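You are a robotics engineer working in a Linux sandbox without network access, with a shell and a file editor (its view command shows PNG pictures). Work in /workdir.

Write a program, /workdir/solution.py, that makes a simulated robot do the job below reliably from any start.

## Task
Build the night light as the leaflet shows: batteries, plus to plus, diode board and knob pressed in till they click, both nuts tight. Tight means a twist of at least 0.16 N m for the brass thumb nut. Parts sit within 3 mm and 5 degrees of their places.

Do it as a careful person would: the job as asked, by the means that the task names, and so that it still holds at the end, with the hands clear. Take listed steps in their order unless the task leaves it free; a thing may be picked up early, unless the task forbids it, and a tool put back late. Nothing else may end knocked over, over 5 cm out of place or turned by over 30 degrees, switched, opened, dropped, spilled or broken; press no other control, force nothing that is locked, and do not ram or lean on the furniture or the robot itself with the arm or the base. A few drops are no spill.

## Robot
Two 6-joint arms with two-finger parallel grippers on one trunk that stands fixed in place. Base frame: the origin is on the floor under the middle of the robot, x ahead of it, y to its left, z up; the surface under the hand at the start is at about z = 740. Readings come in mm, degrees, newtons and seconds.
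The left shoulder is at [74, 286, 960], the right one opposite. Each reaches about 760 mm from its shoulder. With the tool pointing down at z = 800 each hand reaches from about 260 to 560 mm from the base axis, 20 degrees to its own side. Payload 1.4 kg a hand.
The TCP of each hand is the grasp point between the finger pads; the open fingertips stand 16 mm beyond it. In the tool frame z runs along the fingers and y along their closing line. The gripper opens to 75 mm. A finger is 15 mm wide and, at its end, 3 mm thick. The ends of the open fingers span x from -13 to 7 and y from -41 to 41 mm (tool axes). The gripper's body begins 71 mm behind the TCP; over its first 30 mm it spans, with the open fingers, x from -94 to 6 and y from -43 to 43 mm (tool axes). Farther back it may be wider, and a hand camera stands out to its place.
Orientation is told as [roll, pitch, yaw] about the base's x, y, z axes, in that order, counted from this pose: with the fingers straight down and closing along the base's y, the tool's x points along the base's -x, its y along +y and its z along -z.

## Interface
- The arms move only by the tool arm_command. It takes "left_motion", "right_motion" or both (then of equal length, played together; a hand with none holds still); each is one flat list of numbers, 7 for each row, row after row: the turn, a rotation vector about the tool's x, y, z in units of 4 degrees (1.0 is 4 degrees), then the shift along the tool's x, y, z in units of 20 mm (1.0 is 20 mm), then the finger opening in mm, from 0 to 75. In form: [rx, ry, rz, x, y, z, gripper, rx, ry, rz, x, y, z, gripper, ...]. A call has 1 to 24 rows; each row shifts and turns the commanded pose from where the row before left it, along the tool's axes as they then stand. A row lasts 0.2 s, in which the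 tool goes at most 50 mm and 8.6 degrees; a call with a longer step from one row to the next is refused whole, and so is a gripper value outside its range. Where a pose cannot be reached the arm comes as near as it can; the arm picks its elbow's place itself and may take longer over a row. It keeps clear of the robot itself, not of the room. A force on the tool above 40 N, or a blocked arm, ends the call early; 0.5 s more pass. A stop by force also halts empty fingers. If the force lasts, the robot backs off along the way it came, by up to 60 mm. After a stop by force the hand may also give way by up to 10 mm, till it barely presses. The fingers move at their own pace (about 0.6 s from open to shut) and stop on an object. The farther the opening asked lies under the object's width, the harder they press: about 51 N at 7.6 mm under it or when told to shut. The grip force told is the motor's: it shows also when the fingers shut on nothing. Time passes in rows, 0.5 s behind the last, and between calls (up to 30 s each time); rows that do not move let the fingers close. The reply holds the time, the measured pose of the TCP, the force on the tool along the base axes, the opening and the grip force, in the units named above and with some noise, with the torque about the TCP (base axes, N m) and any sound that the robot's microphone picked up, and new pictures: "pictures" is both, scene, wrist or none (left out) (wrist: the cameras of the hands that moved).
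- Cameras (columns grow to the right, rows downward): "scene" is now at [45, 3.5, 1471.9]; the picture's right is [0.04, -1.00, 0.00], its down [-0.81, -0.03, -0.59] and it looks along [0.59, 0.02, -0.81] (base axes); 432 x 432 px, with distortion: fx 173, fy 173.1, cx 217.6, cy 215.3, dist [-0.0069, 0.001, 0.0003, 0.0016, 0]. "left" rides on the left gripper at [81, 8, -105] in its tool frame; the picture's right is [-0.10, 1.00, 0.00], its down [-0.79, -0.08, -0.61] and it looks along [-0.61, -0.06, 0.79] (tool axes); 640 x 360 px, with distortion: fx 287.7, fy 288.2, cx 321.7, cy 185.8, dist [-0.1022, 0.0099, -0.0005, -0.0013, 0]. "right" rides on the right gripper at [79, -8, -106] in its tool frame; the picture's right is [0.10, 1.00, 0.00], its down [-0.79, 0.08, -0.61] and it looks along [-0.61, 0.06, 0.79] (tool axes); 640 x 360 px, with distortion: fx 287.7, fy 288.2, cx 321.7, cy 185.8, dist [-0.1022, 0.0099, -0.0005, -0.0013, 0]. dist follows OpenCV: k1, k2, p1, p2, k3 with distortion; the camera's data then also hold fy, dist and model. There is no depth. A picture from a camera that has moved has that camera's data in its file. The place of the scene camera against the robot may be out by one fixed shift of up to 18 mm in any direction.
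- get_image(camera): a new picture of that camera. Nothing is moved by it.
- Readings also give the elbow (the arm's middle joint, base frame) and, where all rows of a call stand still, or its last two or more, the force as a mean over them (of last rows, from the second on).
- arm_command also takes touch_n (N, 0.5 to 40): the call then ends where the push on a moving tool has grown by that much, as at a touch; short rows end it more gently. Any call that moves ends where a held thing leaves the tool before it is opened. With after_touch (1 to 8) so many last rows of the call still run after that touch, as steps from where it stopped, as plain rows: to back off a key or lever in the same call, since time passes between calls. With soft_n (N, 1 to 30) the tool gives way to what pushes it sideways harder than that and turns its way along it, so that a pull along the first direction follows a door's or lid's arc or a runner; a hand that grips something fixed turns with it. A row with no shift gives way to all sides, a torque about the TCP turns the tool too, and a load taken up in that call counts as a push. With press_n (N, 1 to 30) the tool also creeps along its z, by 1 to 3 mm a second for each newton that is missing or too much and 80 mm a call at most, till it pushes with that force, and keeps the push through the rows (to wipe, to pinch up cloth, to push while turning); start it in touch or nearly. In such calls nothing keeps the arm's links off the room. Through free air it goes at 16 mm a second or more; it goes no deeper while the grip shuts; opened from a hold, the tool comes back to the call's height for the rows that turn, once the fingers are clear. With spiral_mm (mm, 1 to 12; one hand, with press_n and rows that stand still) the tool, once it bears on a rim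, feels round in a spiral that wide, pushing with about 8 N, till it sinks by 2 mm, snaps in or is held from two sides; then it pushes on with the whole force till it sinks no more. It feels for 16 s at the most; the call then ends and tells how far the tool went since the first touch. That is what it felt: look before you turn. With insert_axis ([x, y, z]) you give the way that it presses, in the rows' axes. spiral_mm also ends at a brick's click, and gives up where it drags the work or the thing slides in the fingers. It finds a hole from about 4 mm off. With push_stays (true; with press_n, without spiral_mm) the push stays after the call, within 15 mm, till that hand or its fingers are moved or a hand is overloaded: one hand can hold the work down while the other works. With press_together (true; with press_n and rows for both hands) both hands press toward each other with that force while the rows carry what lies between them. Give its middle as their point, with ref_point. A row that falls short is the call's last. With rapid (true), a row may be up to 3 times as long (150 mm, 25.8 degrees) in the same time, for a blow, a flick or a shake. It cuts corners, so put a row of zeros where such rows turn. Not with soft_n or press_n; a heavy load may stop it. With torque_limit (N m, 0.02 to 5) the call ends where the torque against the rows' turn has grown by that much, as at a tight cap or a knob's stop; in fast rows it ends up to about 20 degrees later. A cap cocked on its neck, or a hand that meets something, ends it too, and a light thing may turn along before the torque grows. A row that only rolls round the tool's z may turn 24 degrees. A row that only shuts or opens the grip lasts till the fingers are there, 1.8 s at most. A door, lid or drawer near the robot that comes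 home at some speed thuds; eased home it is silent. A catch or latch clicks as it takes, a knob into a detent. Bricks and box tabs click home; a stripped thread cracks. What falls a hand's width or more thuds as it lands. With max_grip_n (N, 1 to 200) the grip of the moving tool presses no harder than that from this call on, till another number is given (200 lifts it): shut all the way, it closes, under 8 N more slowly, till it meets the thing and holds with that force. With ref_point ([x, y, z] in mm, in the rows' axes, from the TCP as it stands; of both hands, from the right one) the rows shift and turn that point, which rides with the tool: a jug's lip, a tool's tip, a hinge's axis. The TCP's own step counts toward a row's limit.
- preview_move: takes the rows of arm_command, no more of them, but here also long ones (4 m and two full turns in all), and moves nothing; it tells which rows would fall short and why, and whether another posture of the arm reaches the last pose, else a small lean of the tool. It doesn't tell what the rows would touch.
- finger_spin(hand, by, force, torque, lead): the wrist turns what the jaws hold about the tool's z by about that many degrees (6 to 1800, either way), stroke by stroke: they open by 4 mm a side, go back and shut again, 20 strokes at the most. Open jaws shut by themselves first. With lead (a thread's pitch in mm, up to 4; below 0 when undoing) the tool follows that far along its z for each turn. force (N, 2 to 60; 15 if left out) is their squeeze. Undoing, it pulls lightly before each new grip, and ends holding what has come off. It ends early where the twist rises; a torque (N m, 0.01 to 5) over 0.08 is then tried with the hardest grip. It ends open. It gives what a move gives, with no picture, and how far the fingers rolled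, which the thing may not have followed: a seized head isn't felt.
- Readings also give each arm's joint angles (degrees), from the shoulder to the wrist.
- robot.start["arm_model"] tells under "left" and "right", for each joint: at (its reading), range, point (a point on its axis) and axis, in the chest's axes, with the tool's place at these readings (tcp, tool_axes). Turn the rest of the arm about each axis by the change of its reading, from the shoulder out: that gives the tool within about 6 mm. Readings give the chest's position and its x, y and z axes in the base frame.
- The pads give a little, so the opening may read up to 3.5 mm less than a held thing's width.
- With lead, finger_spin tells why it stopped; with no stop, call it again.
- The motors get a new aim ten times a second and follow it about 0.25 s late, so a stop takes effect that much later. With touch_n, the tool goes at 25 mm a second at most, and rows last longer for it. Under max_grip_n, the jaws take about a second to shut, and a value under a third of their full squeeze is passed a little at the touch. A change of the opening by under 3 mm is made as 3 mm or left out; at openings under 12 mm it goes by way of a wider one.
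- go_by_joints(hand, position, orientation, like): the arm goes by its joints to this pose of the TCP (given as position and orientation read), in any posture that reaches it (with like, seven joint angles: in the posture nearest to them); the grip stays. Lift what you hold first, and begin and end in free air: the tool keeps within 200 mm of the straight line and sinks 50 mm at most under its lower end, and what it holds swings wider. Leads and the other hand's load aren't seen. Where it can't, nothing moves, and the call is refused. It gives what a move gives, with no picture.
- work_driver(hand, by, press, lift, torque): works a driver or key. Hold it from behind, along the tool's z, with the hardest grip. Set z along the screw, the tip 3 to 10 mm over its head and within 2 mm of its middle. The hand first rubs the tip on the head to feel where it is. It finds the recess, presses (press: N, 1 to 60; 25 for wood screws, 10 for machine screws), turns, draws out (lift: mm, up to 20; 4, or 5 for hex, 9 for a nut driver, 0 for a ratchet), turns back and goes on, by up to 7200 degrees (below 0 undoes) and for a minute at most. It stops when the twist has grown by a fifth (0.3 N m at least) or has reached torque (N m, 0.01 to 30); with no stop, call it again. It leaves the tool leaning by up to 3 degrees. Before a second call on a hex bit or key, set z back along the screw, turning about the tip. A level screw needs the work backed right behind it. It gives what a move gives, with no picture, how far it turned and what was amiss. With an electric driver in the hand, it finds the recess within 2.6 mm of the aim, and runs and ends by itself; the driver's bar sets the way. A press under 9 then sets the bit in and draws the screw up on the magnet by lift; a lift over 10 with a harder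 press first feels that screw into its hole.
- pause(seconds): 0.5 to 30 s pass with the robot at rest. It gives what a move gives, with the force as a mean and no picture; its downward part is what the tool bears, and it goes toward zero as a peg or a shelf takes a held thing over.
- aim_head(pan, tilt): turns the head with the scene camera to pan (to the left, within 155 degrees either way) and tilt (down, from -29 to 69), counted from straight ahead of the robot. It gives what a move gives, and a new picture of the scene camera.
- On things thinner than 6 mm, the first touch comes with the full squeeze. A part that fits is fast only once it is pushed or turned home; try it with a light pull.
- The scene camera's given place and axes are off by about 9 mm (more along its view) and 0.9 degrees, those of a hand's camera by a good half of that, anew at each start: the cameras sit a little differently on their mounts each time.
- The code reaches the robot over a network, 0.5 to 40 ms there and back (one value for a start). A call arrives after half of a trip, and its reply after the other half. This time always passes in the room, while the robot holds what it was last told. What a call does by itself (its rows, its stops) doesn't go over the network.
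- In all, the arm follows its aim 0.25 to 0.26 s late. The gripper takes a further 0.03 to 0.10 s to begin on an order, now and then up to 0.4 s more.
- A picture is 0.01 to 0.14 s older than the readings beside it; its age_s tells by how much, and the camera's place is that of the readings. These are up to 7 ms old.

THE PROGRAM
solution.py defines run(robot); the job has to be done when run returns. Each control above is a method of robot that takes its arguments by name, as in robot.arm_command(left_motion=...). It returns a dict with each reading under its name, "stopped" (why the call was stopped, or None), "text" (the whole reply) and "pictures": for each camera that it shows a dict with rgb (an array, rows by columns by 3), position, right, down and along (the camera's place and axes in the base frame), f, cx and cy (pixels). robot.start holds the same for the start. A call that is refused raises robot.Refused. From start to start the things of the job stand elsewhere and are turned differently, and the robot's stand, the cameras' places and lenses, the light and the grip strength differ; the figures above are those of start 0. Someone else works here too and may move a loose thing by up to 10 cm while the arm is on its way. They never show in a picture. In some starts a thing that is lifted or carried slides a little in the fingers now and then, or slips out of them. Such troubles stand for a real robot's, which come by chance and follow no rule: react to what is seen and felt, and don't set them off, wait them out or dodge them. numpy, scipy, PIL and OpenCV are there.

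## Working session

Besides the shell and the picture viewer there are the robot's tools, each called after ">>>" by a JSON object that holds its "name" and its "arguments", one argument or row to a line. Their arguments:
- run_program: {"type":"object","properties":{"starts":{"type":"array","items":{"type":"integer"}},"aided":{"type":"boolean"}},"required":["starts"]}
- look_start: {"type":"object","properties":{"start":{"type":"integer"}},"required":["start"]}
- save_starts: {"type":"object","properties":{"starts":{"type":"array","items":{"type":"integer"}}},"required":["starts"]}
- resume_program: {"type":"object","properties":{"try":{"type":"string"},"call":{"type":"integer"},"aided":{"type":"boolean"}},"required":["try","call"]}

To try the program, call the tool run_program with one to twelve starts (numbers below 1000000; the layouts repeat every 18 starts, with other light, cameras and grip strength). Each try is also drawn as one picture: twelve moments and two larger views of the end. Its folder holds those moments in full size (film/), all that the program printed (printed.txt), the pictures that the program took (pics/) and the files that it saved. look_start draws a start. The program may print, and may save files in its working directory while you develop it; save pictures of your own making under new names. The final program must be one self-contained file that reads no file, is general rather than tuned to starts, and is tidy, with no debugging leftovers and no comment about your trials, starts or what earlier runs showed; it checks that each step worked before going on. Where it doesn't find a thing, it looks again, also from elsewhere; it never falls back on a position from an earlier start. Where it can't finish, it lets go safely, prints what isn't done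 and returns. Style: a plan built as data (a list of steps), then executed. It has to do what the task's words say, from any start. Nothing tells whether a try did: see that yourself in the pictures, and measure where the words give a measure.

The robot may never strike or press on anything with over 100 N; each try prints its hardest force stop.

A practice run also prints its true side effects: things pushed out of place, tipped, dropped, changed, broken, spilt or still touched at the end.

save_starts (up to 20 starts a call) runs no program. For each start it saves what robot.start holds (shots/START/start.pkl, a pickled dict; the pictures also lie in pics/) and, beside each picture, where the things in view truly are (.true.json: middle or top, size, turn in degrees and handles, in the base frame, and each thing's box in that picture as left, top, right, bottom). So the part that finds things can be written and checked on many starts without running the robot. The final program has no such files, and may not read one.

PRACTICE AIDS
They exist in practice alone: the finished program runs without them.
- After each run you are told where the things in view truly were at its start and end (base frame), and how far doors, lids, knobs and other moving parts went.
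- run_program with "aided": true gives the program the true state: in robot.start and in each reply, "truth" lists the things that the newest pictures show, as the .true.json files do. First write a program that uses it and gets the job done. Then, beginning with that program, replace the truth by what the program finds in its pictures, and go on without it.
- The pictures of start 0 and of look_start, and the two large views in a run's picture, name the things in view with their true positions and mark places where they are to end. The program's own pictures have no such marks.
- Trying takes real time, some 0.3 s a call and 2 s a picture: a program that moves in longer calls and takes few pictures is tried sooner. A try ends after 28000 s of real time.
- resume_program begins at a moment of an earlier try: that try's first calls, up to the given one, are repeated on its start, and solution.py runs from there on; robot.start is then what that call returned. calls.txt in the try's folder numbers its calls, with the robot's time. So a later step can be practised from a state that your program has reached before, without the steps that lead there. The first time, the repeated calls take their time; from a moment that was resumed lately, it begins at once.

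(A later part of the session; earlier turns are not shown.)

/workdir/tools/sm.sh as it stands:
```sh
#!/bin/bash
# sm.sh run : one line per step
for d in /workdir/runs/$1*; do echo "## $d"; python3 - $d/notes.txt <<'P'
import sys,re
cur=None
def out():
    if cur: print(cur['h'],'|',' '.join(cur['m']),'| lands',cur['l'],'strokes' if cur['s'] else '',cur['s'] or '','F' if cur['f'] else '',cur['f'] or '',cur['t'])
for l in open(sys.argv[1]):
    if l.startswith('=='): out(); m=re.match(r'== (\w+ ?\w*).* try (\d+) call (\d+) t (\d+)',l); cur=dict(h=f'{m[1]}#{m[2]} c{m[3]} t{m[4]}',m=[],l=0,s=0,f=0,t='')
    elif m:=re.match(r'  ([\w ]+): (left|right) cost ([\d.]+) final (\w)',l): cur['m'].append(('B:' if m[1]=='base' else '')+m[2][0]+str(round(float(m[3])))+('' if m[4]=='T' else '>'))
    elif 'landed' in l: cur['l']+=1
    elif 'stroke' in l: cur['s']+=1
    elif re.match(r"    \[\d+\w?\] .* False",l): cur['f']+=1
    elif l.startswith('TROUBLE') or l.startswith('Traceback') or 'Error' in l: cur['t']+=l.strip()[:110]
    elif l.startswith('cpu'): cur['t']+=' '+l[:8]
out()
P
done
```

>>> {"name": "run_program", "arguments": {
  "starts": [19,21,23,26,28,29,33,34,40,43,48,38],
  "aided": true
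}}

```text
start 19: the program ran to its end; ended at 1710 s after 822 calls; force stops 0; side effects: none; picture: runs/034_start19/film.png
truly, at the start (base frame, mm): night light base middle [386.0, 109.0, 769.0], turned 157.0 degrees; walnut frame middle [364.0, 348.0, 759.0], turned 107.0 degrees; white acrylic frame middle [553.0, 425.0, 761.0], turned -87.0 degrees; slotted top plate middle [463.0, 421.0, 761.0], turned -87.0 degrees; orange acrylic pane middle [473.0, -129.0, 775.0], turned -90.0 degrees; green acrylic pane middle [548.0, -257.0, 793.0], turned -90.0 degrees; blue acrylic pane middle [548.0, -129.0, 810.0], turned -90.0 degrees; diode board middle [304.0, -331.0, 749.0], turned 52.0 degrees; dimmer knob middle [313.0, -119.0, 750.0], turned 128.0 degrees; blue battery middle [399.0, -176.0, 753.0], turned 81.0 degrees; blue battery middle [319.0, -160.0, 752.0], turned 176.0 degrees; brass thumb nut middle [440.0, -238.0, 753.0], turned 67.0 degrees; brass thumb nut middle [430.0, -345.0, 747.0], turned -12.0 degrees; pane parts board middle [453.0, -195.0, 750.0], turned -90.0 degrees; frame parts board middle [463.0, 421.0, 748.0], turned -87.0 degrees; night light leaflet middle [757.0, 146.0, 873.0], turned -90.0 degrees
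truly, at the end (base frame, mm): night light base middle [377.0, 97.0, 769.0], turned -60.0 degrees; walnut frame middle [377.0, 97.0, 763.0], turned -60.0 degrees; white acrylic frame middle [377.0, 97.0, 773.0], turned -60.0 degrees; slotted top plate middle [377.0, 97.0, 783.0], turned -60.0 degrees; orange acrylic pane middle [473.0, -129.0, 775.0], turned -90.0 degrees; green acrylic pane middle [548.0, -257.0, 793.0], turned -90.0 degrees; blue acrylic pane middle [548.0, -129.0, 810.0], turned -90.0 degrees; diode board middle [397.0, 63.0, 763.0], turned 120.0 degrees; dimmer knob middle [313.0, -119.0, 750.0], turned 128.0 degrees; brass thumb nut middle [428.0, -238.0, 758.0], turned 94.0 degrees; brass thumb nut middle [429.0, 7.0, 795.0], turned 30.0 degrees; frame parts board middle [463.0, 421.0, 748.0], turned -87.0 degrees; pane parts board middle [453.0, -195.0, 750.0], turned -90.0 degrees
diode board: the right arm has stopped short: stopped in row 14 (right hand): the held thing left the tool; the commanded pose is now the measured one
diode board: the base has left the hand
top plate: the left arm has stopped short: stopped in row 5 (left hand): the held thing left the tool; the commanded pose is now the measured one
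second nut: the nut does not sit in the hand as it should
second nut: the right arm has stopped short: stopped in row 1 (right hand): the held thing left the tool; the commanded pose is now the measured one
second nut: the nut has been moved
second nut: the nut is not where it was
second nut: the base is not where it was
second nut: the left arm has stopped short: stopped in row 6 (left hand): the held thing left the tool; the commanded pose is now the measured one
second nut: the nut is not where it was
Not done: second nut; knob; orange pane; green pane; blue pane

start 21: the program ran to its end; ended at 1386 s after 853 calls; force stops 0; side effects: none; picture: runs/034_start21/film.png
truly, at the start (base frame, mm): night light base middle [482.0, 1.0, 769.0], turned -159.0 degrees; walnut frame middle [397.0, 324.0, 755.0], turned -99.0 degrees; white acrylic frame middle [614.0, 367.0, 756.0], turned 79.0 degrees; slotted top plate middle [516.0, 347.0, 761.0], turned -95.0 degrees; orange acrylic pane middle [523.0, -229.0, 775.0], turned -90.0 degrees; green acrylic pane middle [598.0, -357.0, 793.0], turned -90.0 degrees; blue acrylic pane middle [598.0, -229.0, 810.0], turned -90.0 degrees; diode board middle [450.0, -340.0, 751.0], turned 142.0 degrees; dimmer knob middle [444.0, -244.0, 753.0], turned -93.0 degrees; blue battery middle [442.0, -162.0, 753.0], turned 62.0 degrees; blue battery middle [403.0, -205.0, 753.0], turned -90.0 degrees; brass thumb nut middle [372.0, -448.0, 747.0], turned -57.0 degrees; brass thumb nut middle [340.0, -349.0, 747.0], turned -166.0 degrees; pane parts board middle [503.0, -295.0, 750.0], turned -90.0 degrees; frame parts board middle [516.0, 347.0, 748.0], turned -95.0 degrees
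truly, at the end (base frame, mm): night light base middle [376.0, 3.0, 769.0], turned 92.0 degrees; walnut frame middle [376.0, 4.0, 763.0], turned 92.0 degrees; white acrylic frame middle [376.0, 4.0, 773.0], turned 92.0 degrees; slotted top plate middle [376.0, 4.0, 783.0], turned 92.0 degrees; orange acrylic pane middle [391.0, 44.0, 799.0], turned 92.0 degrees; green acrylic pane middle [374.0, 44.0, 817.0], turned 92.0 degrees; blue acrylic pane middle [359.0, 43.0, 834.0], turned 92.0 degrees; dimmer knob middle [377.0, -21.0, 797.0], turned -1.0 degrees; brass thumb nut middle [373.0, 107.0, 795.0], turned -118.0 degrees; brass thumb nut middle [379.0, -100.0, 795.0], turned -58.0 degrees; frame parts board middle [516.0, 347.0, 748.0], turned -95.0 degrees; pane parts board middle [476.0, -290.0, 750.0], turned -93.0 degrees
blue pane: the fingers have not closed on the blue pane
The night light is built.

start 23: the program ran to its end; ended at 1303 s after 637 calls; force stops 0; side effects: none; picture: runs/034_start23/film.png
truly, at the start (base frame, mm): night light base middle [419.0, 187.0, 769.0], turned -60.0 degrees; walnut frame middle [293.0, 470.0, 761.0], turned -89.0 degrees; white acrylic frame middle [522.0, 517.0, 750.0], turned -115.0 degrees; slotted top plate middle [393.0, 527.0, 759.0], turned 94.0 degrees; orange acrylic pane middle [423.0, -79.0, 775.0], turned -90.0 degrees; green acrylic pane middle [498.0, -207.0, 793.0], turned -90.0 degrees; blue acrylic pane middle [498.0, -79.0, 810.0], turned -90.0 degrees; diode board middle [282.0, -300.0, 748.0], turned -26.0 degrees; dimmer knob middle [377.0, -13.0, 753.0], turned 64.0 degrees; blue battery middle [305.0, -110.0, 753.0], turned 177.0 degrees; blue battery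 middle [294.0, -20.0, 753.0], turned -84.0 degrees; brass thumb nut middle [378.0, -302.0, 747.0], turned -90.0 degrees; brass thumb nut middle [237.0, -168.0, 747.0], turned 46.0 degrees; frame parts board middle [383.0, 472.0, 748.0], turned -89.0 degrees; pane parts board middle [403.0, -145.0, 750.0], turned -90.0 degrees; night light leaflet middle [674.0, 116.0, 873.0], turned -95.0 degrees
truly, at the end (base frame, mm): night light base middle [294.0, 150.0, 769.0], turned -90.0 degrees; walnut frame middle [294.0, 150.0, 763.0], turned 90.0 degrees; white acrylic frame middle [293.0, 126.0, 777.0], turned 90.0 degrees; slotted top plate middle [393.0, 527.0, 759.0], turned 94.0 degrees; orange acrylic pane middle [423.0, -79.0, 775.0], turned -90.0 degrees; green acrylic pane middle [498.0, -207.0, 793.0], turned -90.0 degrees; blue acrylic pane middle [498.0, -79.0, 810.0], turned -90.0 degrees; diode board middle [294.0, 110.0, 763.0], turned 90.0 degrees; dimmer knob middle [377.0, -13.0, 753.0], turned 64.0 degrees; blue battery middle [306.0, 212.0, 769.0], turned -91.0 degrees; blue battery middle [283.0, 212.0, 769.0], turned -91.0 degrees; brass thumb nut middle [378.0, -302.0, 747.0], turned -90.0 degrees; brass thumb nut middle [237.0, -168.0, 747.0], turned 46.0 degrees; frame parts board middle [383.0, 472.0, 748.0], turned -89.0 degrees; pane parts board middle [403.0, -145.0, 750.0], turned -90.0 degrees
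second battery, plus to plus: the battery does not find its way into its place
white frame: the base is not where it was
top plate: the base is nowhere to be seen
Not done: top plate; first nut; second nut; knob; orange pane; green pane; blue pane

start 26: the program ran to its end; ended at 1104 s after 698 calls; force stops 0; side effects: none; picture: runs/034_start26/film.png
truly, at the start (base frame, mm): night light base middle [307.0, 125.0, 769.0], turned -167.0 degrees; walnut frame middle [234.0, 441.0, 761.0], turned 79.0 degrees; white acrylic frame middle [437.0, 393.0, 761.0], turned -104.0 degrees; slotted top plate middle [341.0, 408.0, 761.0], turned 73.0 degrees; orange acrylic pane middle [373.0, -179.0, 775.0], turned -90.0 degrees; green acrylic pane middle [448.0, -307.0, 793.0], turned -90.0 degrees; blue acrylic pane middle [448.0, -179.0, 810.0], turned -90.0 degrees; diode board middle [277.0, -399.0, 748.0], turned -2.0 degrees; dimmer knob middle [245.0, -227.0, 753.0], turned -84.0 degrees; blue battery middle [325.0, -74.0, 747.0], turned -176.0 degrees; blue battery middle [237.0, -171.0, 753.0], turned -68.0 degrees; brass thumb nut middle [197.0, -262.0, 747.0], turned -99.0 degrees; brass thumb nut middle [514.0, -298.0, 747.0], turned -21.0 degrees; pane parts board middle [353.0, -245.0, 750.0], turned -90.0 degrees; night light leaflet middle [628.0, -1.0, 873.0], turned -87.0 degrees; frame parts board middle [349.0, 415.0, 748.0], turned -104.0 degrees
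truly, at the end (base frame, mm): night light base middle [356.0, 100.0, 769.0], turned -120.0 degrees; walnut frame middle [356.0, 100.0, 763.0], turned 60.0 degrees; white acrylic frame middle [356.0, 99.0, 773.0], turned -120.0 degrees; slotted top plate middle [356.0, 99.0, 783.0], turned -120.0 degrees; orange acrylic pane middle [323.0, 72.0, 799.0], turned -120.0 degrees; green acrylic pane middle [337.0, 65.0, 817.0], turned -120.0 degrees; blue acrylic pane middle [351.0, 56.0, 834.0], turned -120.0 degrees; dimmer knob middle [368.0, 121.0, 797.0], turned 156.0 degrees; brass thumb nut middle [408.0, 190.0, 795.0], turned -37.0 degrees; brass thumb nut middle [305.0, 9.0, 795.0], turned 10.0 degrees; frame parts board middle [349.0, 415.0, 748.0], turned -104.0 degrees; pane parts board middle [353.0, -245.0, 750.0], turned -90.0 degrees
second nut: the base is not where it was
The night light is built.

start 28: the program ran to its end; ended at 1157 s after 716 calls; force stops 0; side effects: none; picture: runs/034_start28/film.png
truly, at the start (base frame, mm): night light base middle [507.0, 39.0, 769.0], turned 25.0 degrees; walnut frame middle [426.0, 285.0, 761.0], turned -89.0 degrees; white acrylic frame middle [606.0, 287.0, 761.0], turned -89.0 degrees; slotted top plate middle [516.0, 286.0, 761.0], turned -89.0 degrees; orange acrylic pane middle [523.0, -229.0, 775.0], turned -90.0 degrees; green acrylic pane middle [598.0, -357.0, 793.0], turned -90.0 degrees; blue acrylic pane middle [598.0, -229.0, 810.0], turned -90.0 degrees; diode board middle [367.0, -451.0, 745.0], turned 177.0 degrees; dimmer knob middle [366.0, -285.0, 751.0], turned 72.0 degrees; blue battery middle [491.0, -180.0, 753.0], turned -92.0 degrees; blue battery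 middle [400.0, -163.0, 753.0], turned -27.0 degrees; brass thumb nut middle [468.0, -340.0, 753.0], turned 90.0 degrees; brass thumb nut middle [384.0, -352.0, 753.0], turned 66.0 degrees; pane parts board middle [503.0, -295.0, 750.0], turned -90.0 degrees; frame parts board middle [516.0, 286.0, 748.0], turned -89.0 degrees
truly, at the end (base frame, mm): night light base middle [366.0, -1.0, 769.0], turned 91.0 degrees; walnut frame middle [366.0, -1.0, 763.0], turned -89.0 degrees; white acrylic frame middle [366.0, -1.0, 773.0], turned -89.0 degrees; slotted top plate middle [366.0, -1.0, 783.0], turned 91.0 degrees; green acrylic pane middle [366.0, 39.0, 817.0], turned 91.0 degrees; blue acrylic pane middle [350.0, 39.0, 834.0], turned 91.0 degrees; diode board middle [365.0, 39.0, 763.0], turned -89.0 degrees; dimmer knob middle [366.0, -25.0, 797.0], turned 161.0 degrees; brass thumb nut middle [364.0, 103.0, 795.0], turned 98.0 degrees; brass thumb nut middle [368.0, -105.0, 795.0], turned 168.0 degrees; pane parts board middle [470.0, -291.0, 750.0], turned -92.0 degrees; frame parts board middle [516.0, 286.0, 748.0], turned -89.0 degrees
The night light is built.

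start 29: the program ran to its end; ended at 1296 s after 637 calls; force stops 0; side effects: light board r tipped; light base on the floor; light frame1 on the floor; light frame2 on the floor; light board r on the floor; light sun on the floor; picture: runs/034_start29/film.png
truly, at the start (base frame, mm): night light base middle [513.0, 44.0, 769.0], turned 175.0 degrees; walnut frame middle [409.0, 336.0, 761.0], turned -101.0 degrees; white acrylic frame middle [586.0, 303.0, 761.0], turned -101.0 degrees; slotted top plate middle [498.0, 319.0, 761.0], turned -101.0 degrees; orange acrylic pane middle [523.0, -229.0, 775.0], turned -90.0 degrees; green acrylic pane middle [598.0, -357.0, 793.0], turned -90.0 degrees; blue acrylic pane middle [598.0, -229.0, 810.0], turned -90.0 degrees; diode board middle [394.0, -396.0, 751.0], turned 93.0 degrees; dimmer knob middle [416.0, -302.0, 753.0], turned -163.0 degrees; blue battery middle [377.0, -269.0, 753.0], turned 177.0 degrees; blue battery middle [298.0, -217.0, 747.0], turned 102.0 degrees; brass thumb nut middle [338.0, -333.0, 747.0], turned 45.0 degrees; brass thumb nut middle [479.0, -424.0, 753.0], turned 147.0 degrees; pane parts board middle [503.0, -295.0, 750.0], turned -90.0 degrees; frame parts board middle [498.0, 319.0, 748.0], turned -101.0 degrees
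truly, at the end (base frame, mm): night light base middle [196.0, -433.0, 29.0], turned -43.0 degrees; slotted top plate middle [196.0, -432.0, 43.0], turned -43.0 degrees; green acrylic pane middle [616.0, -1095.0, 2.0], turned -94.0 degrees; blue acrylic pane middle [453.0, -1169.0, 2.0], turned -165.0 degrees; diode board middle [225.0, -460.0, 23.0], turned 137.0 degrees; brass thumb nut middle [272.0, -503.0, 55.0], turned 106.0 degrees; frame parts board middle [498.0, 319.0, 748.0], turned -101.0 degrees
first nut: the nut is not where it was
first nut: the right arm has stopped short: stopped in row 5 (right hand): the held thing left the tool; the commanded pose is now the measured one
second nut: the nut is not where it was
second nut: the nut is nowhere to be seen
Not done: second nut; knob; orange pane; green pane; blue pane

start 33: the program ran to its end; ended at 1228 s after 764 calls; force stops 0; side effects: none; picture: runs/034_start33/film.png
truly, at the start (base frame, mm): night light base middle [413.0, 6.0, 769.0], turned 96.0 degrees; walnut frame middle [334.0, 362.0, 759.0], turned 103.0 degrees; white acrylic frame middle [592.0, 453.0, 753.0], turned 88.0 degrees; slotted top plate middle [486.0, 353.0, 761.0], turned 93.0 degrees; orange acrylic pane middle [473.0, -229.0, 775.0], turned -90.0 degrees; green acrylic pane middle [548.0, -357.0, 793.0], turned -90.0 degrees; blue acrylic pane middle [548.0, -229.0, 810.0], turned -90.0 degrees; diode board middle [321.0, -424.0, 750.0], turned 121.0 degrees; dimmer knob middle [400.0, -274.0, 753.0], turned 150.0 degrees; blue battery middle [442.0, -250.0, 753.0], turned -87.0 degrees; blue battery middle [353.0, -205.0, 753.0], turned -90.0 degrees; brass thumb nut middle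 [441.0, -428.0, 753.0], turned 62.0 degrees; pane parts board middle [453.0, -295.0, 750.0], turned -90.0 degrees; frame parts board middle [465.0, 367.0, 748.0], turned -89.0 degrees
truly, at the end (base frame, mm): night light base middle [400.0, -2.0, 769.0], turned -60.0 degrees; walnut frame middle [400.0, -1.0, 763.0], turned -60.0 degrees; white acrylic frame middle [400.0, -2.0, 773.0], turned -60.0 degrees; slotted top plate middle [400.0, -2.0, 783.0], turned -60.0 degrees; orange acrylic pane middle [406.0, -45.0, 799.0], turned -60.0 degrees; green acrylic pane middle [420.0, -37.0, 817.0], turned -60.0 degrees; blue acrylic pane middle [434.0, -28.0, 834.0], turned -60.0 degrees; dimmer knob middle [388.0, 19.0, 797.0], turned 89.0 degrees; brass thumb nut middle [348.0, 88.0, 795.0], turned 96.0 degrees; brass thumb nut middle [452.0, -92.0, 795.0], turned 161.0 degrees; frame parts board middle [465.0, 367.0, 748.0], turned -89.0 degrees; pane parts board middle [453.0, -295.0, 750.0], turned -90.0 degrees
white frame: the white frame does not lie where it was put
The night light is built.

start 34: the program ran to its end; ended at 1238 s after 744 calls; force stops 0; side effects: none; picture: runs/034_start34/film.png
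truly, at the start (base frame, mm): night light base middle [460.0, 33.0, 769.0], turned 6.0 degrees; walnut frame middle [367.0, 319.0, 753.0], turned 97.0 degrees; white acrylic frame middle [634.0, 453.0, 753.0], turned 101.0 degrees; slotted top plate middle [485.0, 453.0, 759.0], turned -78.0 degrees; orange acrylic pane middle [523.0, -179.0, 775.0], turned -90.0 degrees; green acrylic pane middle [598.0, -307.0, 793.0], turned -90.0 degrees; blue acrylic pane middle [598.0, -179.0, 810.0], turned -90.0 degrees; diode board middle [386.0, -384.0, 751.0], turned 83.0 degrees; dimmer knob middle [419.0, -207.0, 753.0], turned 120.0 degrees; blue battery middle [453.0, -115.0, 753.0], turned -93.0 degrees; blue battery middle [389.0, -126.0, 753.0], turned -156.0 degrees; brass thumb nut middle [377.0, -284.0, 753.0], turned -58.0 degrees; brass thumb nut middle [462.0, -395.0, 747.0], turned 86.0 degrees; pane parts board middle [503.0, -245.0, 750.0], turned -90.0 degrees; frame parts board middle [500.0, 398.0, 748.0], turned -87.0 degrees
truly, at the end (base frame, mm): night light base middle [369.0, 48.0, 769.0], turned -91.0 degrees; walnut frame middle [369.0, 47.0, 763.0], turned 89.0 degrees; white acrylic frame middle [369.0, 48.0, 773.0], turned 89.0 degrees; slotted top plate middle [369.0, 48.0, 783.0], turned -91.0 degrees; orange acrylic pane middle [353.0, 8.0, 799.0], turned -91.0 degrees; green acrylic pane middle [369.0, 8.0, 817.0], turned -91.0 degrees; blue acrylic pane middle [384.0, 7.0, 834.0], turned -91.0 degrees; dimmer knob middle [369.0, 72.0, 797.0], turned 30.0 degrees; brass thumb nut middle [368.0, -56.0, 795.0], turned -4.0 degrees; brass thumb nut middle [370.0, 152.0, 795.0], turned 106.0 degrees; frame parts board middle [500.0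, 398.0, 748.0], turned -87.0 degrees; pane parts board middle [466.0, -244.0, 750.0], turned -92.0 degrees
white frame: the white frame does not lie where it was put
blue pane: the blue pane is not where it was
The night light is built.

start 40: the program ran to its end; ended at 1534 s after 844 calls; force stops 0; side effects: none; picture: runs/034_start40/film.png
truly, at the start (base frame, mm): night light base middle [412.0, 143.0, 769.0], turned 155.0 degrees; walnut frame middle [326.0, 485.0, 760.0], turned -93.0 degrees; white acrylic frame middle [550.0, 528.0, 755.0], turned -84.0 degrees; slotted top plate middle [433.0, 468.0, 761.0], turned -93.0 degrees; orange acrylic pane middle [458.0, -134.0, 775.0], turned -84.0 degrees; green acrylic pane middle [547.0, -253.0, 793.0], turned -84.0 degrees; blue acrylic pane middle [533.0, -126.0, 810.0], turned -84.0 degrees; diode board middle [353.0, -315.0, 751.0], turned 92.0 degrees; dimmer knob middle [331.0, -175.0, 753.0], turned -175.0 degrees; blue battery middle [419.0, -190.0, 753.0], turned 91.0 degrees; blue battery middle [337.0, -123.0, 753.0], turned -84.0 degrees; brass thumb nut middle [357.0, -225.0, 753.0], turned -141.0 degrees; brass thumb nut middle [414.0, -263.0, 753.0], turned -62.0 degrees; frame parts board middle [433.0, 468.0, 748.0], turned -93.0 degrees; pane parts board middle [446.0, -202.0, 750.0], turned -84.0 degrees; night light leaflet middle [753.0, 93.0, 873.0], turned -87.0 degrees
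truly, at the end (base frame, mm): night light base middle [328.0, 72.0, 769.0], turned 88.0 degrees; walnut frame middle [329.0, 72.0, 763.0], turned 88.0 degrees; white acrylic frame middle [328.0, 72.0, 773.0], turned 88.0 degrees; slotted top plate middle [329.0, 72.0, 783.0], turned 88.0 degrees; orange acrylic pane middle [346.0, 111.0, 799.0], turned 88.0 degrees; blue acrylic pane middle [314.0, 112.0, 834.0], turned 88.0 degrees; dimmer knob middle [328.0, 48.0, 797.0], turned -85.0 degrees; brass thumb nut middle [332.0, 176.0, 795.0], turned 25.0 degrees; brass thumb nut middle [325.0, -32.0, 795.0], turned 85.0 degrees; frame parts board middle [432.0, 468.0, 748.0], turned -93.0 degrees; pane parts board middle [446.0, -202.0, 750.0], turned -84.0 degrees
first battery, plus to plus: the left arm has stopped short: stopped in row 5 (left hand): the held thing left the tool; the commanded pose is now the measured one
second battery, plus to plus: the battery is not where it was
white frame: the fingers have not closed on the white frame
white frame: the white frame does not lie where it was put
second nut: the base is not where it was
second nut: the base is not where it was
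second nut: the base is not where it was
The night light is built.

start 43: the program ran to its end; ended at 1861 s after 1188 calls; force stops 0; side effects: light base on the floor; light frame1 on the floor; light frame2 on the floor; light diodes on the floor; light cell1 on the floor; light cell2 on the floor; picture: runs/034_start43/film.png
truly, at the start (base frame, mm): night light base middle [472.0, 153.0, 769.0], turned 131.0 degrees; walnut frame middle [421.0, 585.0, 761.0], turned -94.0 degrees; white acrylic frame middle [633.0, 550.0, 755.0], turned -73.0 degrees; slotted top plate middle [518.0, 489.0, 761.0], turned -90.0 degrees; orange acrylic pane middle [523.0, -79.0, 775.0], turned -90.0 degrees; green acrylic pane middle [598.0, -207.0, 793.0], turned -90.0 degrees; blue acrylic pane middle [598.0, -79.0, 810.0], turned -90.0 degrees; diode board middle [460.0, -226.0, 751.0], turned 116.0 degrees; dimmer knob middle [463.0, -22.0, 753.0], turned 88.0 degrees; blue battery middle [377.0, -25.0, 753.0], turned 155.0 degrees; blue battery middle [393.0, -116.0, 753.0], turned 156.0 degrees; brass thumb nut middle [344.0, -286.0, 747.0], turned -102.0 degrees; brass thumb nut middle [334.0, -165.0, 747.0], turned -50.0 degrees; frame parts board middle [518.0, 489.0, 748.0], turned -90.0 degrees; pane parts board middle [503.0, -145.0, 750.0], turned -90.0 degrees
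truly, at the end (base frame, mm): night light base middle [129.0, 459.0, 29.0], turned -40.0 degrees; slotted top plate middle [130.0, 459.0, 43.0], turned -40.0 degrees; orange acrylic pane middle [523.0, -79.0, 775.0], turned -90.0 degrees; green acrylic pane middle [598.0, -207.0, 793.0], turned -90.0 degrees; blue acrylic pane middle [598.0, -79.0, 810.0], turned -90.0 degrees; dimmer knob middle [463.0, -22.0, 753.0], turned 88.0 degrees; brass thumb nut middle [50.0, 527.0, 59.0], turned 95.0 degrees; frame parts board middle [515.0, 488.0, 748.0], turned -90.0 degrees; pane parts board middle [503.0, -145.0, 750.0], turned -90.0 degrees
second nut: the nut is not on its post
second nut: the left arm has stopped short: stopped in row 12 (left hand): the held thing left the tool; the commanded pose is now the measured one
second nut: the left arm has stopped short: stopped in row 13 (left hand): the held thing left the tool; the commanded pose is now the measured one
second nut: the left arm has stopped short: stopped in row 6 (left hand): the held thing left the tool; the commanded pose is now the measured one
second nut: the base is not where it was
second nut: the base is nowhere to be seen
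second nut: the left arm has stopped short: stopped in row 24 (left hand): the arm was blocked; the commanded pose is now the measured one
Not done: second nut; knob; orange pane; green pane; blue pane

start 48: the program ran to its end; ended at 1078 s after 637 calls; force stops 0; side effects: none; picture: runs/034_start48/film.png
truly, at the start (base frame, mm): night light base middle [349.0, 76.0, 769.0], turned 172.0 degrees; walnut frame middle [288.0, 472.0, 756.0], turned -68.0 degrees; white acrylic frame middle [503.0, 440.0, 761.0], turned -89.0 degrees; slotted top plate middle [413.0, 421.0, 761.0], turned -85.0 degrees; orange acrylic pane middle [423.0, -129.0, 775.0], turned -90.0 degrees; green acrylic pane middle [498.0, -257.0, 793.0], turned -90.0 degrees; blue acrylic pane middle [498.0, -129.0, 810.0], turned -90.0 degrees; diode board middle [303.0, -335.0, 750.0], turned -113.0 degrees; dimmer knob middle [387.0, -115.0, 753.0], turned 19.0 degrees; blue battery middle [353.0, -105.0, 753.0], turned -90.0 degrees; blue battery middle [297.0, -49.0, 751.0], turned 89.0 degrees; brass thumb nut middle [546.0, -315.0, 747.0], turned -101.0 degrees; brass thumb nut middle [234.0, -216.0, 747.0], turned -68.0 degrees; frame parts board middle [413.0, 421.0, 748.0], turned -85.0 degrees; night light leaflet middle [663.0, 45.0, 873.0], turned -87.0 degrees; pane parts board middle [403.0, -195.0, 750.0], turned -90.0 degrees
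truly, at the end (base frame, mm): night light base middle [389.0, 102.0, 769.0], turned -119.0 degrees; walnut frame middle [389.0, 102.0, 763.0], turned 61.0 degrees; white acrylic frame middle [389.0, 102.0, 773.0], turned -119.0 degrees; slotted top plate middle [389.0, 102.0, 783.0], turned -119.0 degrees; orange acrylic pane middle [355.0, 75.0, 799.0], turned -119.0 degrees; green acrylic pane middle [369.0, 67.0, 817.0], turned -119.0 degrees; blue acrylic pane middle [383.0, 59.0, 834.0], turned -119.0 degrees; diode board middle [370.0, 67.0, 763.0], turned 61.0 degrees; dimmer knob middle [401.0, 123.0, 797.0], turned -103.0 degrees; brass thumb nut middle [439.0, 193.0, 795.0], turned -164.0 degrees; brass thumb nut middle [339.0, 11.0, 795.0], turned 127.0 degrees; frame parts board middle [413.0, 421.0, 748.0], turned -85.0 degrees; pane parts board middle [400.0, -193.0, 750.0], turned -91.0 degrees
first battery, plus to plus: the fingers have not closed on the battery
diode board: the right arm has stopped short: stopped in row 5 (right hand): the held thing left the tool; the commanded pose is now the measured one
The night light is built.

start 38: the program ran to its end; ended at 1809 s after 1102 calls; force stops 0; side effects: none; picture: runs/034_start38/film.png
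truly, at the start (base frame, mm): night light base middle [347.0, 91.0, 769.0], turned -137.0 degrees; walnut frame middle [213.0, 494.0, 755.0], turned -83.0 degrees; white acrylic frame middle [435.0, 442.0, 758.0], turned -72.0 degrees; slotted top plate middle [327.0, 400.0, 761.0], turned -89.0 degrees; orange acrylic pane middle [373.0, -179.0, 775.0], turned -90.0 degrees; green acrylic pane middle [448.0, -307.0, 793.0], turned -90.0 degrees; blue acrylic pane middle [448.0, -179.0, 810.0], turned -90.0 degrees; diode board middle [217.0, -297.0, 750.0], turned -7.0 degrees; dimmer knob middle [218.0, -151.0, 751.0], turned -57.0 degrees; blue battery middle [244.0, -203.0, 753.0], turned 160.0 degrees; blue battery middle [273.0, -70.0, 747.0], turned 2.0 degrees; brass thumb nut middle [514.0, -279.0, 747.0], turned 73.0 degrees; brass thumb nut middle [331.0, -281.0, 753.0], turned -62.0 degrees; pane parts board middle [353.0, -245.0, 750.0], turned -90.0 degrees; frame parts board middle [327.0, 400.0, 748.0], turned -89.0 degrees; night light leaflet middle [659.0, 34.0, 873.0], turned -92.0 degrees
truly, at the end (base frame, mm): night light base middle [351.0, 49.0, 769.0], turned 119.0 degrees; walnut frame middle [351.0, 49.0, 763.0], turned 119.0 degrees; white acrylic frame middle [351.0, 50.0, 773.0], turned 119.0 degrees; slotted top plate middle [351.0, 50.0, 783.0], turned 119.0 degrees; orange acrylic pane middle [346.0, 93.0, 799.0], turned 119.0 degrees; green acrylic pane middle [332.0, 85.0, 817.0], turned 119.0 degrees; blue acrylic pane middle [318.0, 77.0, 834.0], turned 119.0 degrees; dimmer knob middle [363.0, 28.0, 797.0], turned 62.0 degrees; brass thumb nut middle [401.0, -42.0, 795.0], turned -73.0 degrees; brass thumb nut middle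 [301.0, 140.0, 795.0], turned 175.0 degrees; frame parts board middle [327.0, 400.0, 748.0], turned -89.0 degrees; pane parts board middle [353.0, -245.0, 750.0], turned -90.0 degrees
diode board: the right arm has stopped short: stopped in row 5 (right hand): the held thing left the tool; the commanded pose is now the measured one
The night light is built.
```

```bash
cd /workdir; tools/sm.sh 034 | cut -c1-170
```

```text
## /workdir/runs/034_start19
first battery#0 c0 t0 | r9> l2 | lands 1     
second battery#0 c89 t180 | l3 | lands 1     
diode board#0 c118 t222 | B:r1 | lands 0     TROUBLE call 130: the right arm has stopped short: stopped in row 14 (right hand): the held thing left the too
diode board#1 c130 t252 | B:l0 | lands 0     TROUBLE call 151: the base has left the hand
diode board#2 c151 t301 | r0 | lands 1     
walnut frame#0 c199 t378 | l1 | lands 1     
white frame#0 c236 t439 | l2 | lands 1     
top plate#0 c269 t486 | l2 | lands 0     TROUBLE call 276: the left arm has stopped short: stopped in row 5 (left hand): the held thing left the tool; 
top plate#1 c276 t503 | B:l2 l3 | lands 1     
first nut#0 c335 t601 | r1 | lands 1 strokes 11   
second nut#0 c425 t750 | r8> | lands 0   F 1 TROUBLE call 437: the nut does not sit in the hand as it should
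second nut#1 c437 t773 |  | lands 0     TROUBLE call 438: the right arm has stopped short: stopped in row 1 (right hand): the held thing left the tool
second nut#2 c438 t773 | l1 | lands 0     TROUBLE call 453: the nut has been moved
second nut#3 c453 t807 | r8> | lands 0   F 2 TROUBLE call 615: the nut is not where it was
second nut#4 c615 t1209 | l5 | lands 0   F 1 TROUBLE call 637: the base is not where it was
second nut#5 c637 t1258 |  | lands 0     TROUBLE call 638: the left arm has stopped short: stopped in row 6 (left hand): the held thing left the tool; 
second nut#6 c638 t1260 | B:l0 r8> | lands 0   F 3 TROUBLE call 819: the nut is not where it was cpu 458.
## /workdir/runs/034_start21
first battery#0 c0 t0 | B:l1 r4 | lands 1     
second battery#0 c92 t190 | r2 | lands 1     
diode board#0 c131 t237 | r0 | lands 1     
walnut frame#0 c165 t293 | l2 | lands 2   F 4 
white frame#0 c229 t390 | l18> l1 | lands 1     
top plate#0 c278 t467 | l2 | lands 4     
first nut#0 c368 t588 | r8> l1 | lands 2 strokes 11   
second nut#0 c502 t811 | r0 | lands 1 strokes 11   
knob#0 c602 t970 | r0 | lands 1     
orange pane#0 c631 t1016 | r1 | lands 1     
green pane#0 c665 t1064 | r3> r2 | lands 2     
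blue pane#0 c742 t1190 | r6 | lands 0     TROUBLE call 754: the fingers have not closed on the blue pane
blue pane#1 c754 t1212 | r6 | lands 1   F 1  cpu 266.
## /workdir/runs/034_start23
first battery#0 c0 t0 | B:l0 l3 | lands 1     
second battery#0 c83 t178 | l2 | lands 3   F 1 TROUBLE call 166: the battery does not find its way into its place
second battery#1 c166 t294 | l4 | lands 1     
diode board#0 c208 t353 | r3 | lands 1     
walnut frame#0 c247 t414 | l1 | lands 1     
white frame#0 c277 t469 | l2 | lands 5   F 22 TROUBLE call 392: the base is not where it was
white frame#1 c392 t623 |  | lands 0     
top plate#0 c393 t626 |  | lands 0     TROUBLE call 475: the base is nowhere to be seen
top plate#1 c475 t828 |  | lands 0   F 3  cpu 438.
## /workdir/runs/034_start26
first battery#0 c0 t0 | B:l0 l7 | lands 1     
second battery#0 c85 t182 | l2 | lands 1     
diode board#0 c115 t227 | r3 | lands 1     
walnut frame#0 c157 t290 | l4 | lands 3     
white frame#0 c226 t384 | l1 | lands 1     
top plate#0 c262 t437 | l2 | lands 1     
first nut#0 c291 t481 | r2 | lands 1 strokes 11   
second nut#0 c384 t645 | r12> l0 | lands 1 strokes 2 F 1 TROUBLE call 443: the base is not where it was
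second nut#1 c443 t749 |  | lands 0 strokes 9   
knob#0 c512 t868 | r2 | lands 1     
orange pane#0 c559 t934 | r1 | lands 1     
green pane#0 c584 t971 | r2 | lands 3     
blue pane#0 c662 t1056 | r4 | lands 1      cpu 247.
## /workdir/runs/034_start28
first battery#0 c0 t0 | B:r2 r2 | lands 1   F 1 
second battery#0 c75 t167 | r13> l2 | lands 1     
diode board#0 c123 t247 | r1 | lands 1     
walnut frame#0 c166 t310 | l1 | lands 1     
white frame#0 c202 t369 | l15> r1 | lands 1     
top plate#0 c250 t445 | l2 | lands 1     
first nut#0 c293 t507 | r8> l0 | lands 1 strokes 11   
second nut#0 c407 t689 | B:l0 r0 | lands 1 strokes 11   
knob#0 c519 t866 | r0 | lands 1     
orange pane#0 c561 t920 | r1 | lands 1     
green pane#0 c601 t975 | r4> r4 | lands 1     
blue pane#0 c660 t1064 | r3> r4 | lands 1      cpu 240.
## /workdir/runs/034_start29
first battery#0 c0 t0 | B:r4 r2 | lands 1     
second battery#0 c84 t179 | r2 | lands 1     
diode board#0 c114 t230 | r0 | lands 1     
walnut frame#0 c146 t284 | l1 | lands 1     
white frame#0 c185 t345 | l1 | lands 1     
top plate#0 c222 t401 | l3 | lands 1     
first nut#0 c250 t442 | r0 | lands 0   F 1 TROUBLE call 254: the nut is not where it was
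first nut#1 c254 t454 | r0 | lands 0     TROUBLE call 273: the right arm has stopped short: stopped in row 5 (right hand): the held thing left the tool
first nut#2 c273 t492 | r0 | lands 1 strokes 12   
second nut#0 c378 t661 | B:r0 r8> | lands 0   F 1 TROUBLE call 395: the nut is not where it was
second nut#1 c395 t692 |  | lands 0     TROUBLE call 481: the nut is nowhere to be seen
second nut#2 c481 t864 |  | lands 0      cpu 433.
## /workdir/runs/034_start33
first battery#0 c0 t0 | B:r0 r12> r2 | lands 1     
second battery#0 c101 t206 | r2 | lands 1     
diode board#0 c133 t251 | r1 | lands 1     
walnut frame#0 c178 t317 | l1 | lands 1     
white frame#0 c208 t374 | l16> | lands 0   F 1 TROUBLE call 223: the white frame does not lie where it was put
white frame#1 c223 t407 | l1 | lands 1     
top plate#0 c263 t488 | l2 | lands 1     
first nut#0 c293 t543 | r0 | lands 1 strokes 11   
second nut#0 c389 t702 | r10> l0 | lands 1 strokes 11   
knob#0 c506 t905 | r0 | lands 1     
orange pane#0 c544 t957 | r0 | lands 1     
green pane#0 c569 t992 | r2 | lands 1     
blue pane#0 c594 t1031 | r5 | lands 5      cpu 263.
## /workdir/runs/034_start34
first battery#0 c0 t0 | B:l0 r3 | lands 1     
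second battery#0 c86 t188 | r2 | lands 1     
diode board#0 c119 t234 | r0 | lands 1     
walnut frame#0 c147 t278 | l3 | lands 1     
white frame#0 c187 t340 | l19> | lands 0   F 1 TROUBLE call 201: the white frame does not lie where it was put
white frame#1 c201 t369 | l1 | lands 1     
top plate#0 c236 t451 | l2 | lands 3     
first nut#0 c291 t541 | r0 | lands 2 strokes 11   
second nut#0 c414 t739 | r8> l0 | lands 1 strokes 11   
knob#0 c533 t942 | r0 | lands 1     
orange pane#0 c567 t992 | r0 | lands 1     
green pane#0 c598 t1029 | r4> r3 | lands 1     
blue pane#0 c654 t1109 | r10 | lands 0   F 1 TROUBLE call 656: the blue pane is not where it was
blue pane#1 c656 t1114 | r7 | lands 3      cpu 281.
## /workdir/runs/034_start38
first battery#0 c0 t0 | B:l0 r10> r2 | lands 1   F 3 
second battery#0 c139 t317 | r10> l2 | lands 1     
diode board#0 c187 t405 | r14> | lands 0     TROUBLE call 198: the right arm has stopped short: stopped in row 5 (right hand): the held thing left the tool
diode board#1 c198 t440 | r3 | lands 1   F 1 
walnut frame#0 c237 t518 | l20> l2 | lands 1   F 8 
white frame#0 c287 t612 | l1 | lands 1   F 8 
top plate#0 c321 t675 | l2 | lands 8     
first nut#0 c511 t938 | r18> l0 | lands 1 strokes 11   
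second nut#0 c636 t1155 | r2 | lands 5 strokes 11   
knob#0 c816 t1420 | r23> l0 | lands 1     
orange pane#0 c860 t1497 | r2 | lands 1     
green pane#0 c896 t1550 | r3 | lands 1     
blue pane#0 c932 t1602 | r3 | lands 4      cpu 455.
## /workdir/runs/034_start40
first battery#0 c0 t0 | B:l0 | lands 0     TROUBLE call 47: the left arm has stopped short: stopped in row 5 (left hand): the held thing left the tool; t
first battery#1 c47 t123 | B:l0 r10> l2 | lands 1     
second battery#0 c124 t253 | r2 | lands 0   F 1 TROUBLE call 129: the battery is not where it was
second battery#1 c129 t270 | r6 | lands 1     
diode board#0 c168 t331 | r1 | lands 1     
walnut frame#0 c200 t386 | l1 | lands 1     
white frame#0 c230 t439 | l16> | lands 0     TROUBLE call 238: the fingers have not closed on the white frame
white frame#1 c238 t458 | l18> | lands 0   F 1 TROUBLE call 262: the white frame does not lie where it was put
white frame#2 c262 t506 | l1 | lands 1     
top plate#0 c301 t578 | l2 | lands 1     
first nut#0 c337 t632 | r8> l0 | lands 1 strokes 11   
second nut#0 c442 t815 | r0 | lands 0   F 1 TROUBLE call 473: the base is not where it was
second nut#1 c473 t857 |  | lands 1   F 1 TROUBLE call 515: the base is not where it was
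second nut#2 c515 t931 |  | lands 1   F 1 TROUBLE call 567: the base is not where it was
second nut#3 c567 t1013 | l0 | lands 1 strokes 11 F 1 
knob#0 c723 t1332 | r0 | lands 1     
orange pane#0 c750 t1378 | r2 | lands 1     
green pane#0 c779 t1422 | r2 | lands 1     
blue pane#0 c812 t1477 | r5 | lands 1      cpu 354.
## /workdir/runs/034_start43
first battery#0 c0 t0 | B:l0 l3 | lands 3     
second battery#0 c140 t242 | l2 | lands 1     
diode board#0 c163 t279 | r2 | lands 6   F 2 
walnut frame#0 c301 t445 | l1 | lands 1     
white frame#0 c339 t505 | l20> l1 | lands 1     
top plate#0 c388 t585 | l2 | lands 1     
first nut#0 c419 t629 | l2 | lands 1 strokes 11   
second nut#0 c522 t800 | r8> l0 | lands 1 strokes 3   TROUBLE call 591: the nut is not on its post
second nut#1 c591 t910 | l0 | lands 5   F 2 TROUBLE call 780: the left arm has stopped short: stopped in row 12 (left hand): the held thing left the tool;
second nut#2 c780 t1127 | l0 | lands 0     TROUBLE call 803: the left arm has stopped short: stopped in row 13 (left hand): the held thing left the tool;
second nut#3 c803 t1166 | l0 | lands 6   F 2 TROUBLE call 1061: the left arm has stopped short: stopped in row 6 (left hand): the held thing left the tool;
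second nut#4 c1061 t1520 | l2 | lands 0   F 1 TROUBLE call 1081: the base is not where it was
second nut#5 c1081 t1558 |  | lands 0     TROUBLE call 1128: the base is nowhere to be seen
second nut#6 c1128 t1679 |  | lands 0   F 1 TROUBLE call 1177: the left arm has stopped short: stopped in row 24 (left hand): the arm was blocked; the com cpu 403.
## /workdir/runs/034_start48
first battery#0 c0 t0 | B:l0 l2 | lands 0     TROUBLE call 63: the fingers have not closed on the battery
first battery#1 c63 t152 | l6 | lands 1     
second battery#0 c107 t230 | l2 | lands 1     
diode board#0 c135 t271 | r1 | lands 0     TROUBLE call 144: the right arm has stopped short: stopped in row 5 (right hand): the held thing left the tool
diode board#1 c144 t293 | r1 | lands 1     
walnut frame#0 c179 t357 | l1 | lands 1   F 1 
white frame#0 c207 t412 | l1 | lands 1     
top plate#0 c232 t459 | l2 | lands 1     
first nut#0 c265 t508 | r2 | lands 1 strokes 11   
second nut#0 c365 t673 | r10> l0 | lands 1 strokes 11   
knob#0 c477 t864 | l2 | lands 3     
orange pane#0 c546 t951 | r1 | lands 1     
green pane#0 c579 t998 | r2 | lands 1     
blue pane#0 c605 t1033 | r3 | lands 1      cpu 260.
```

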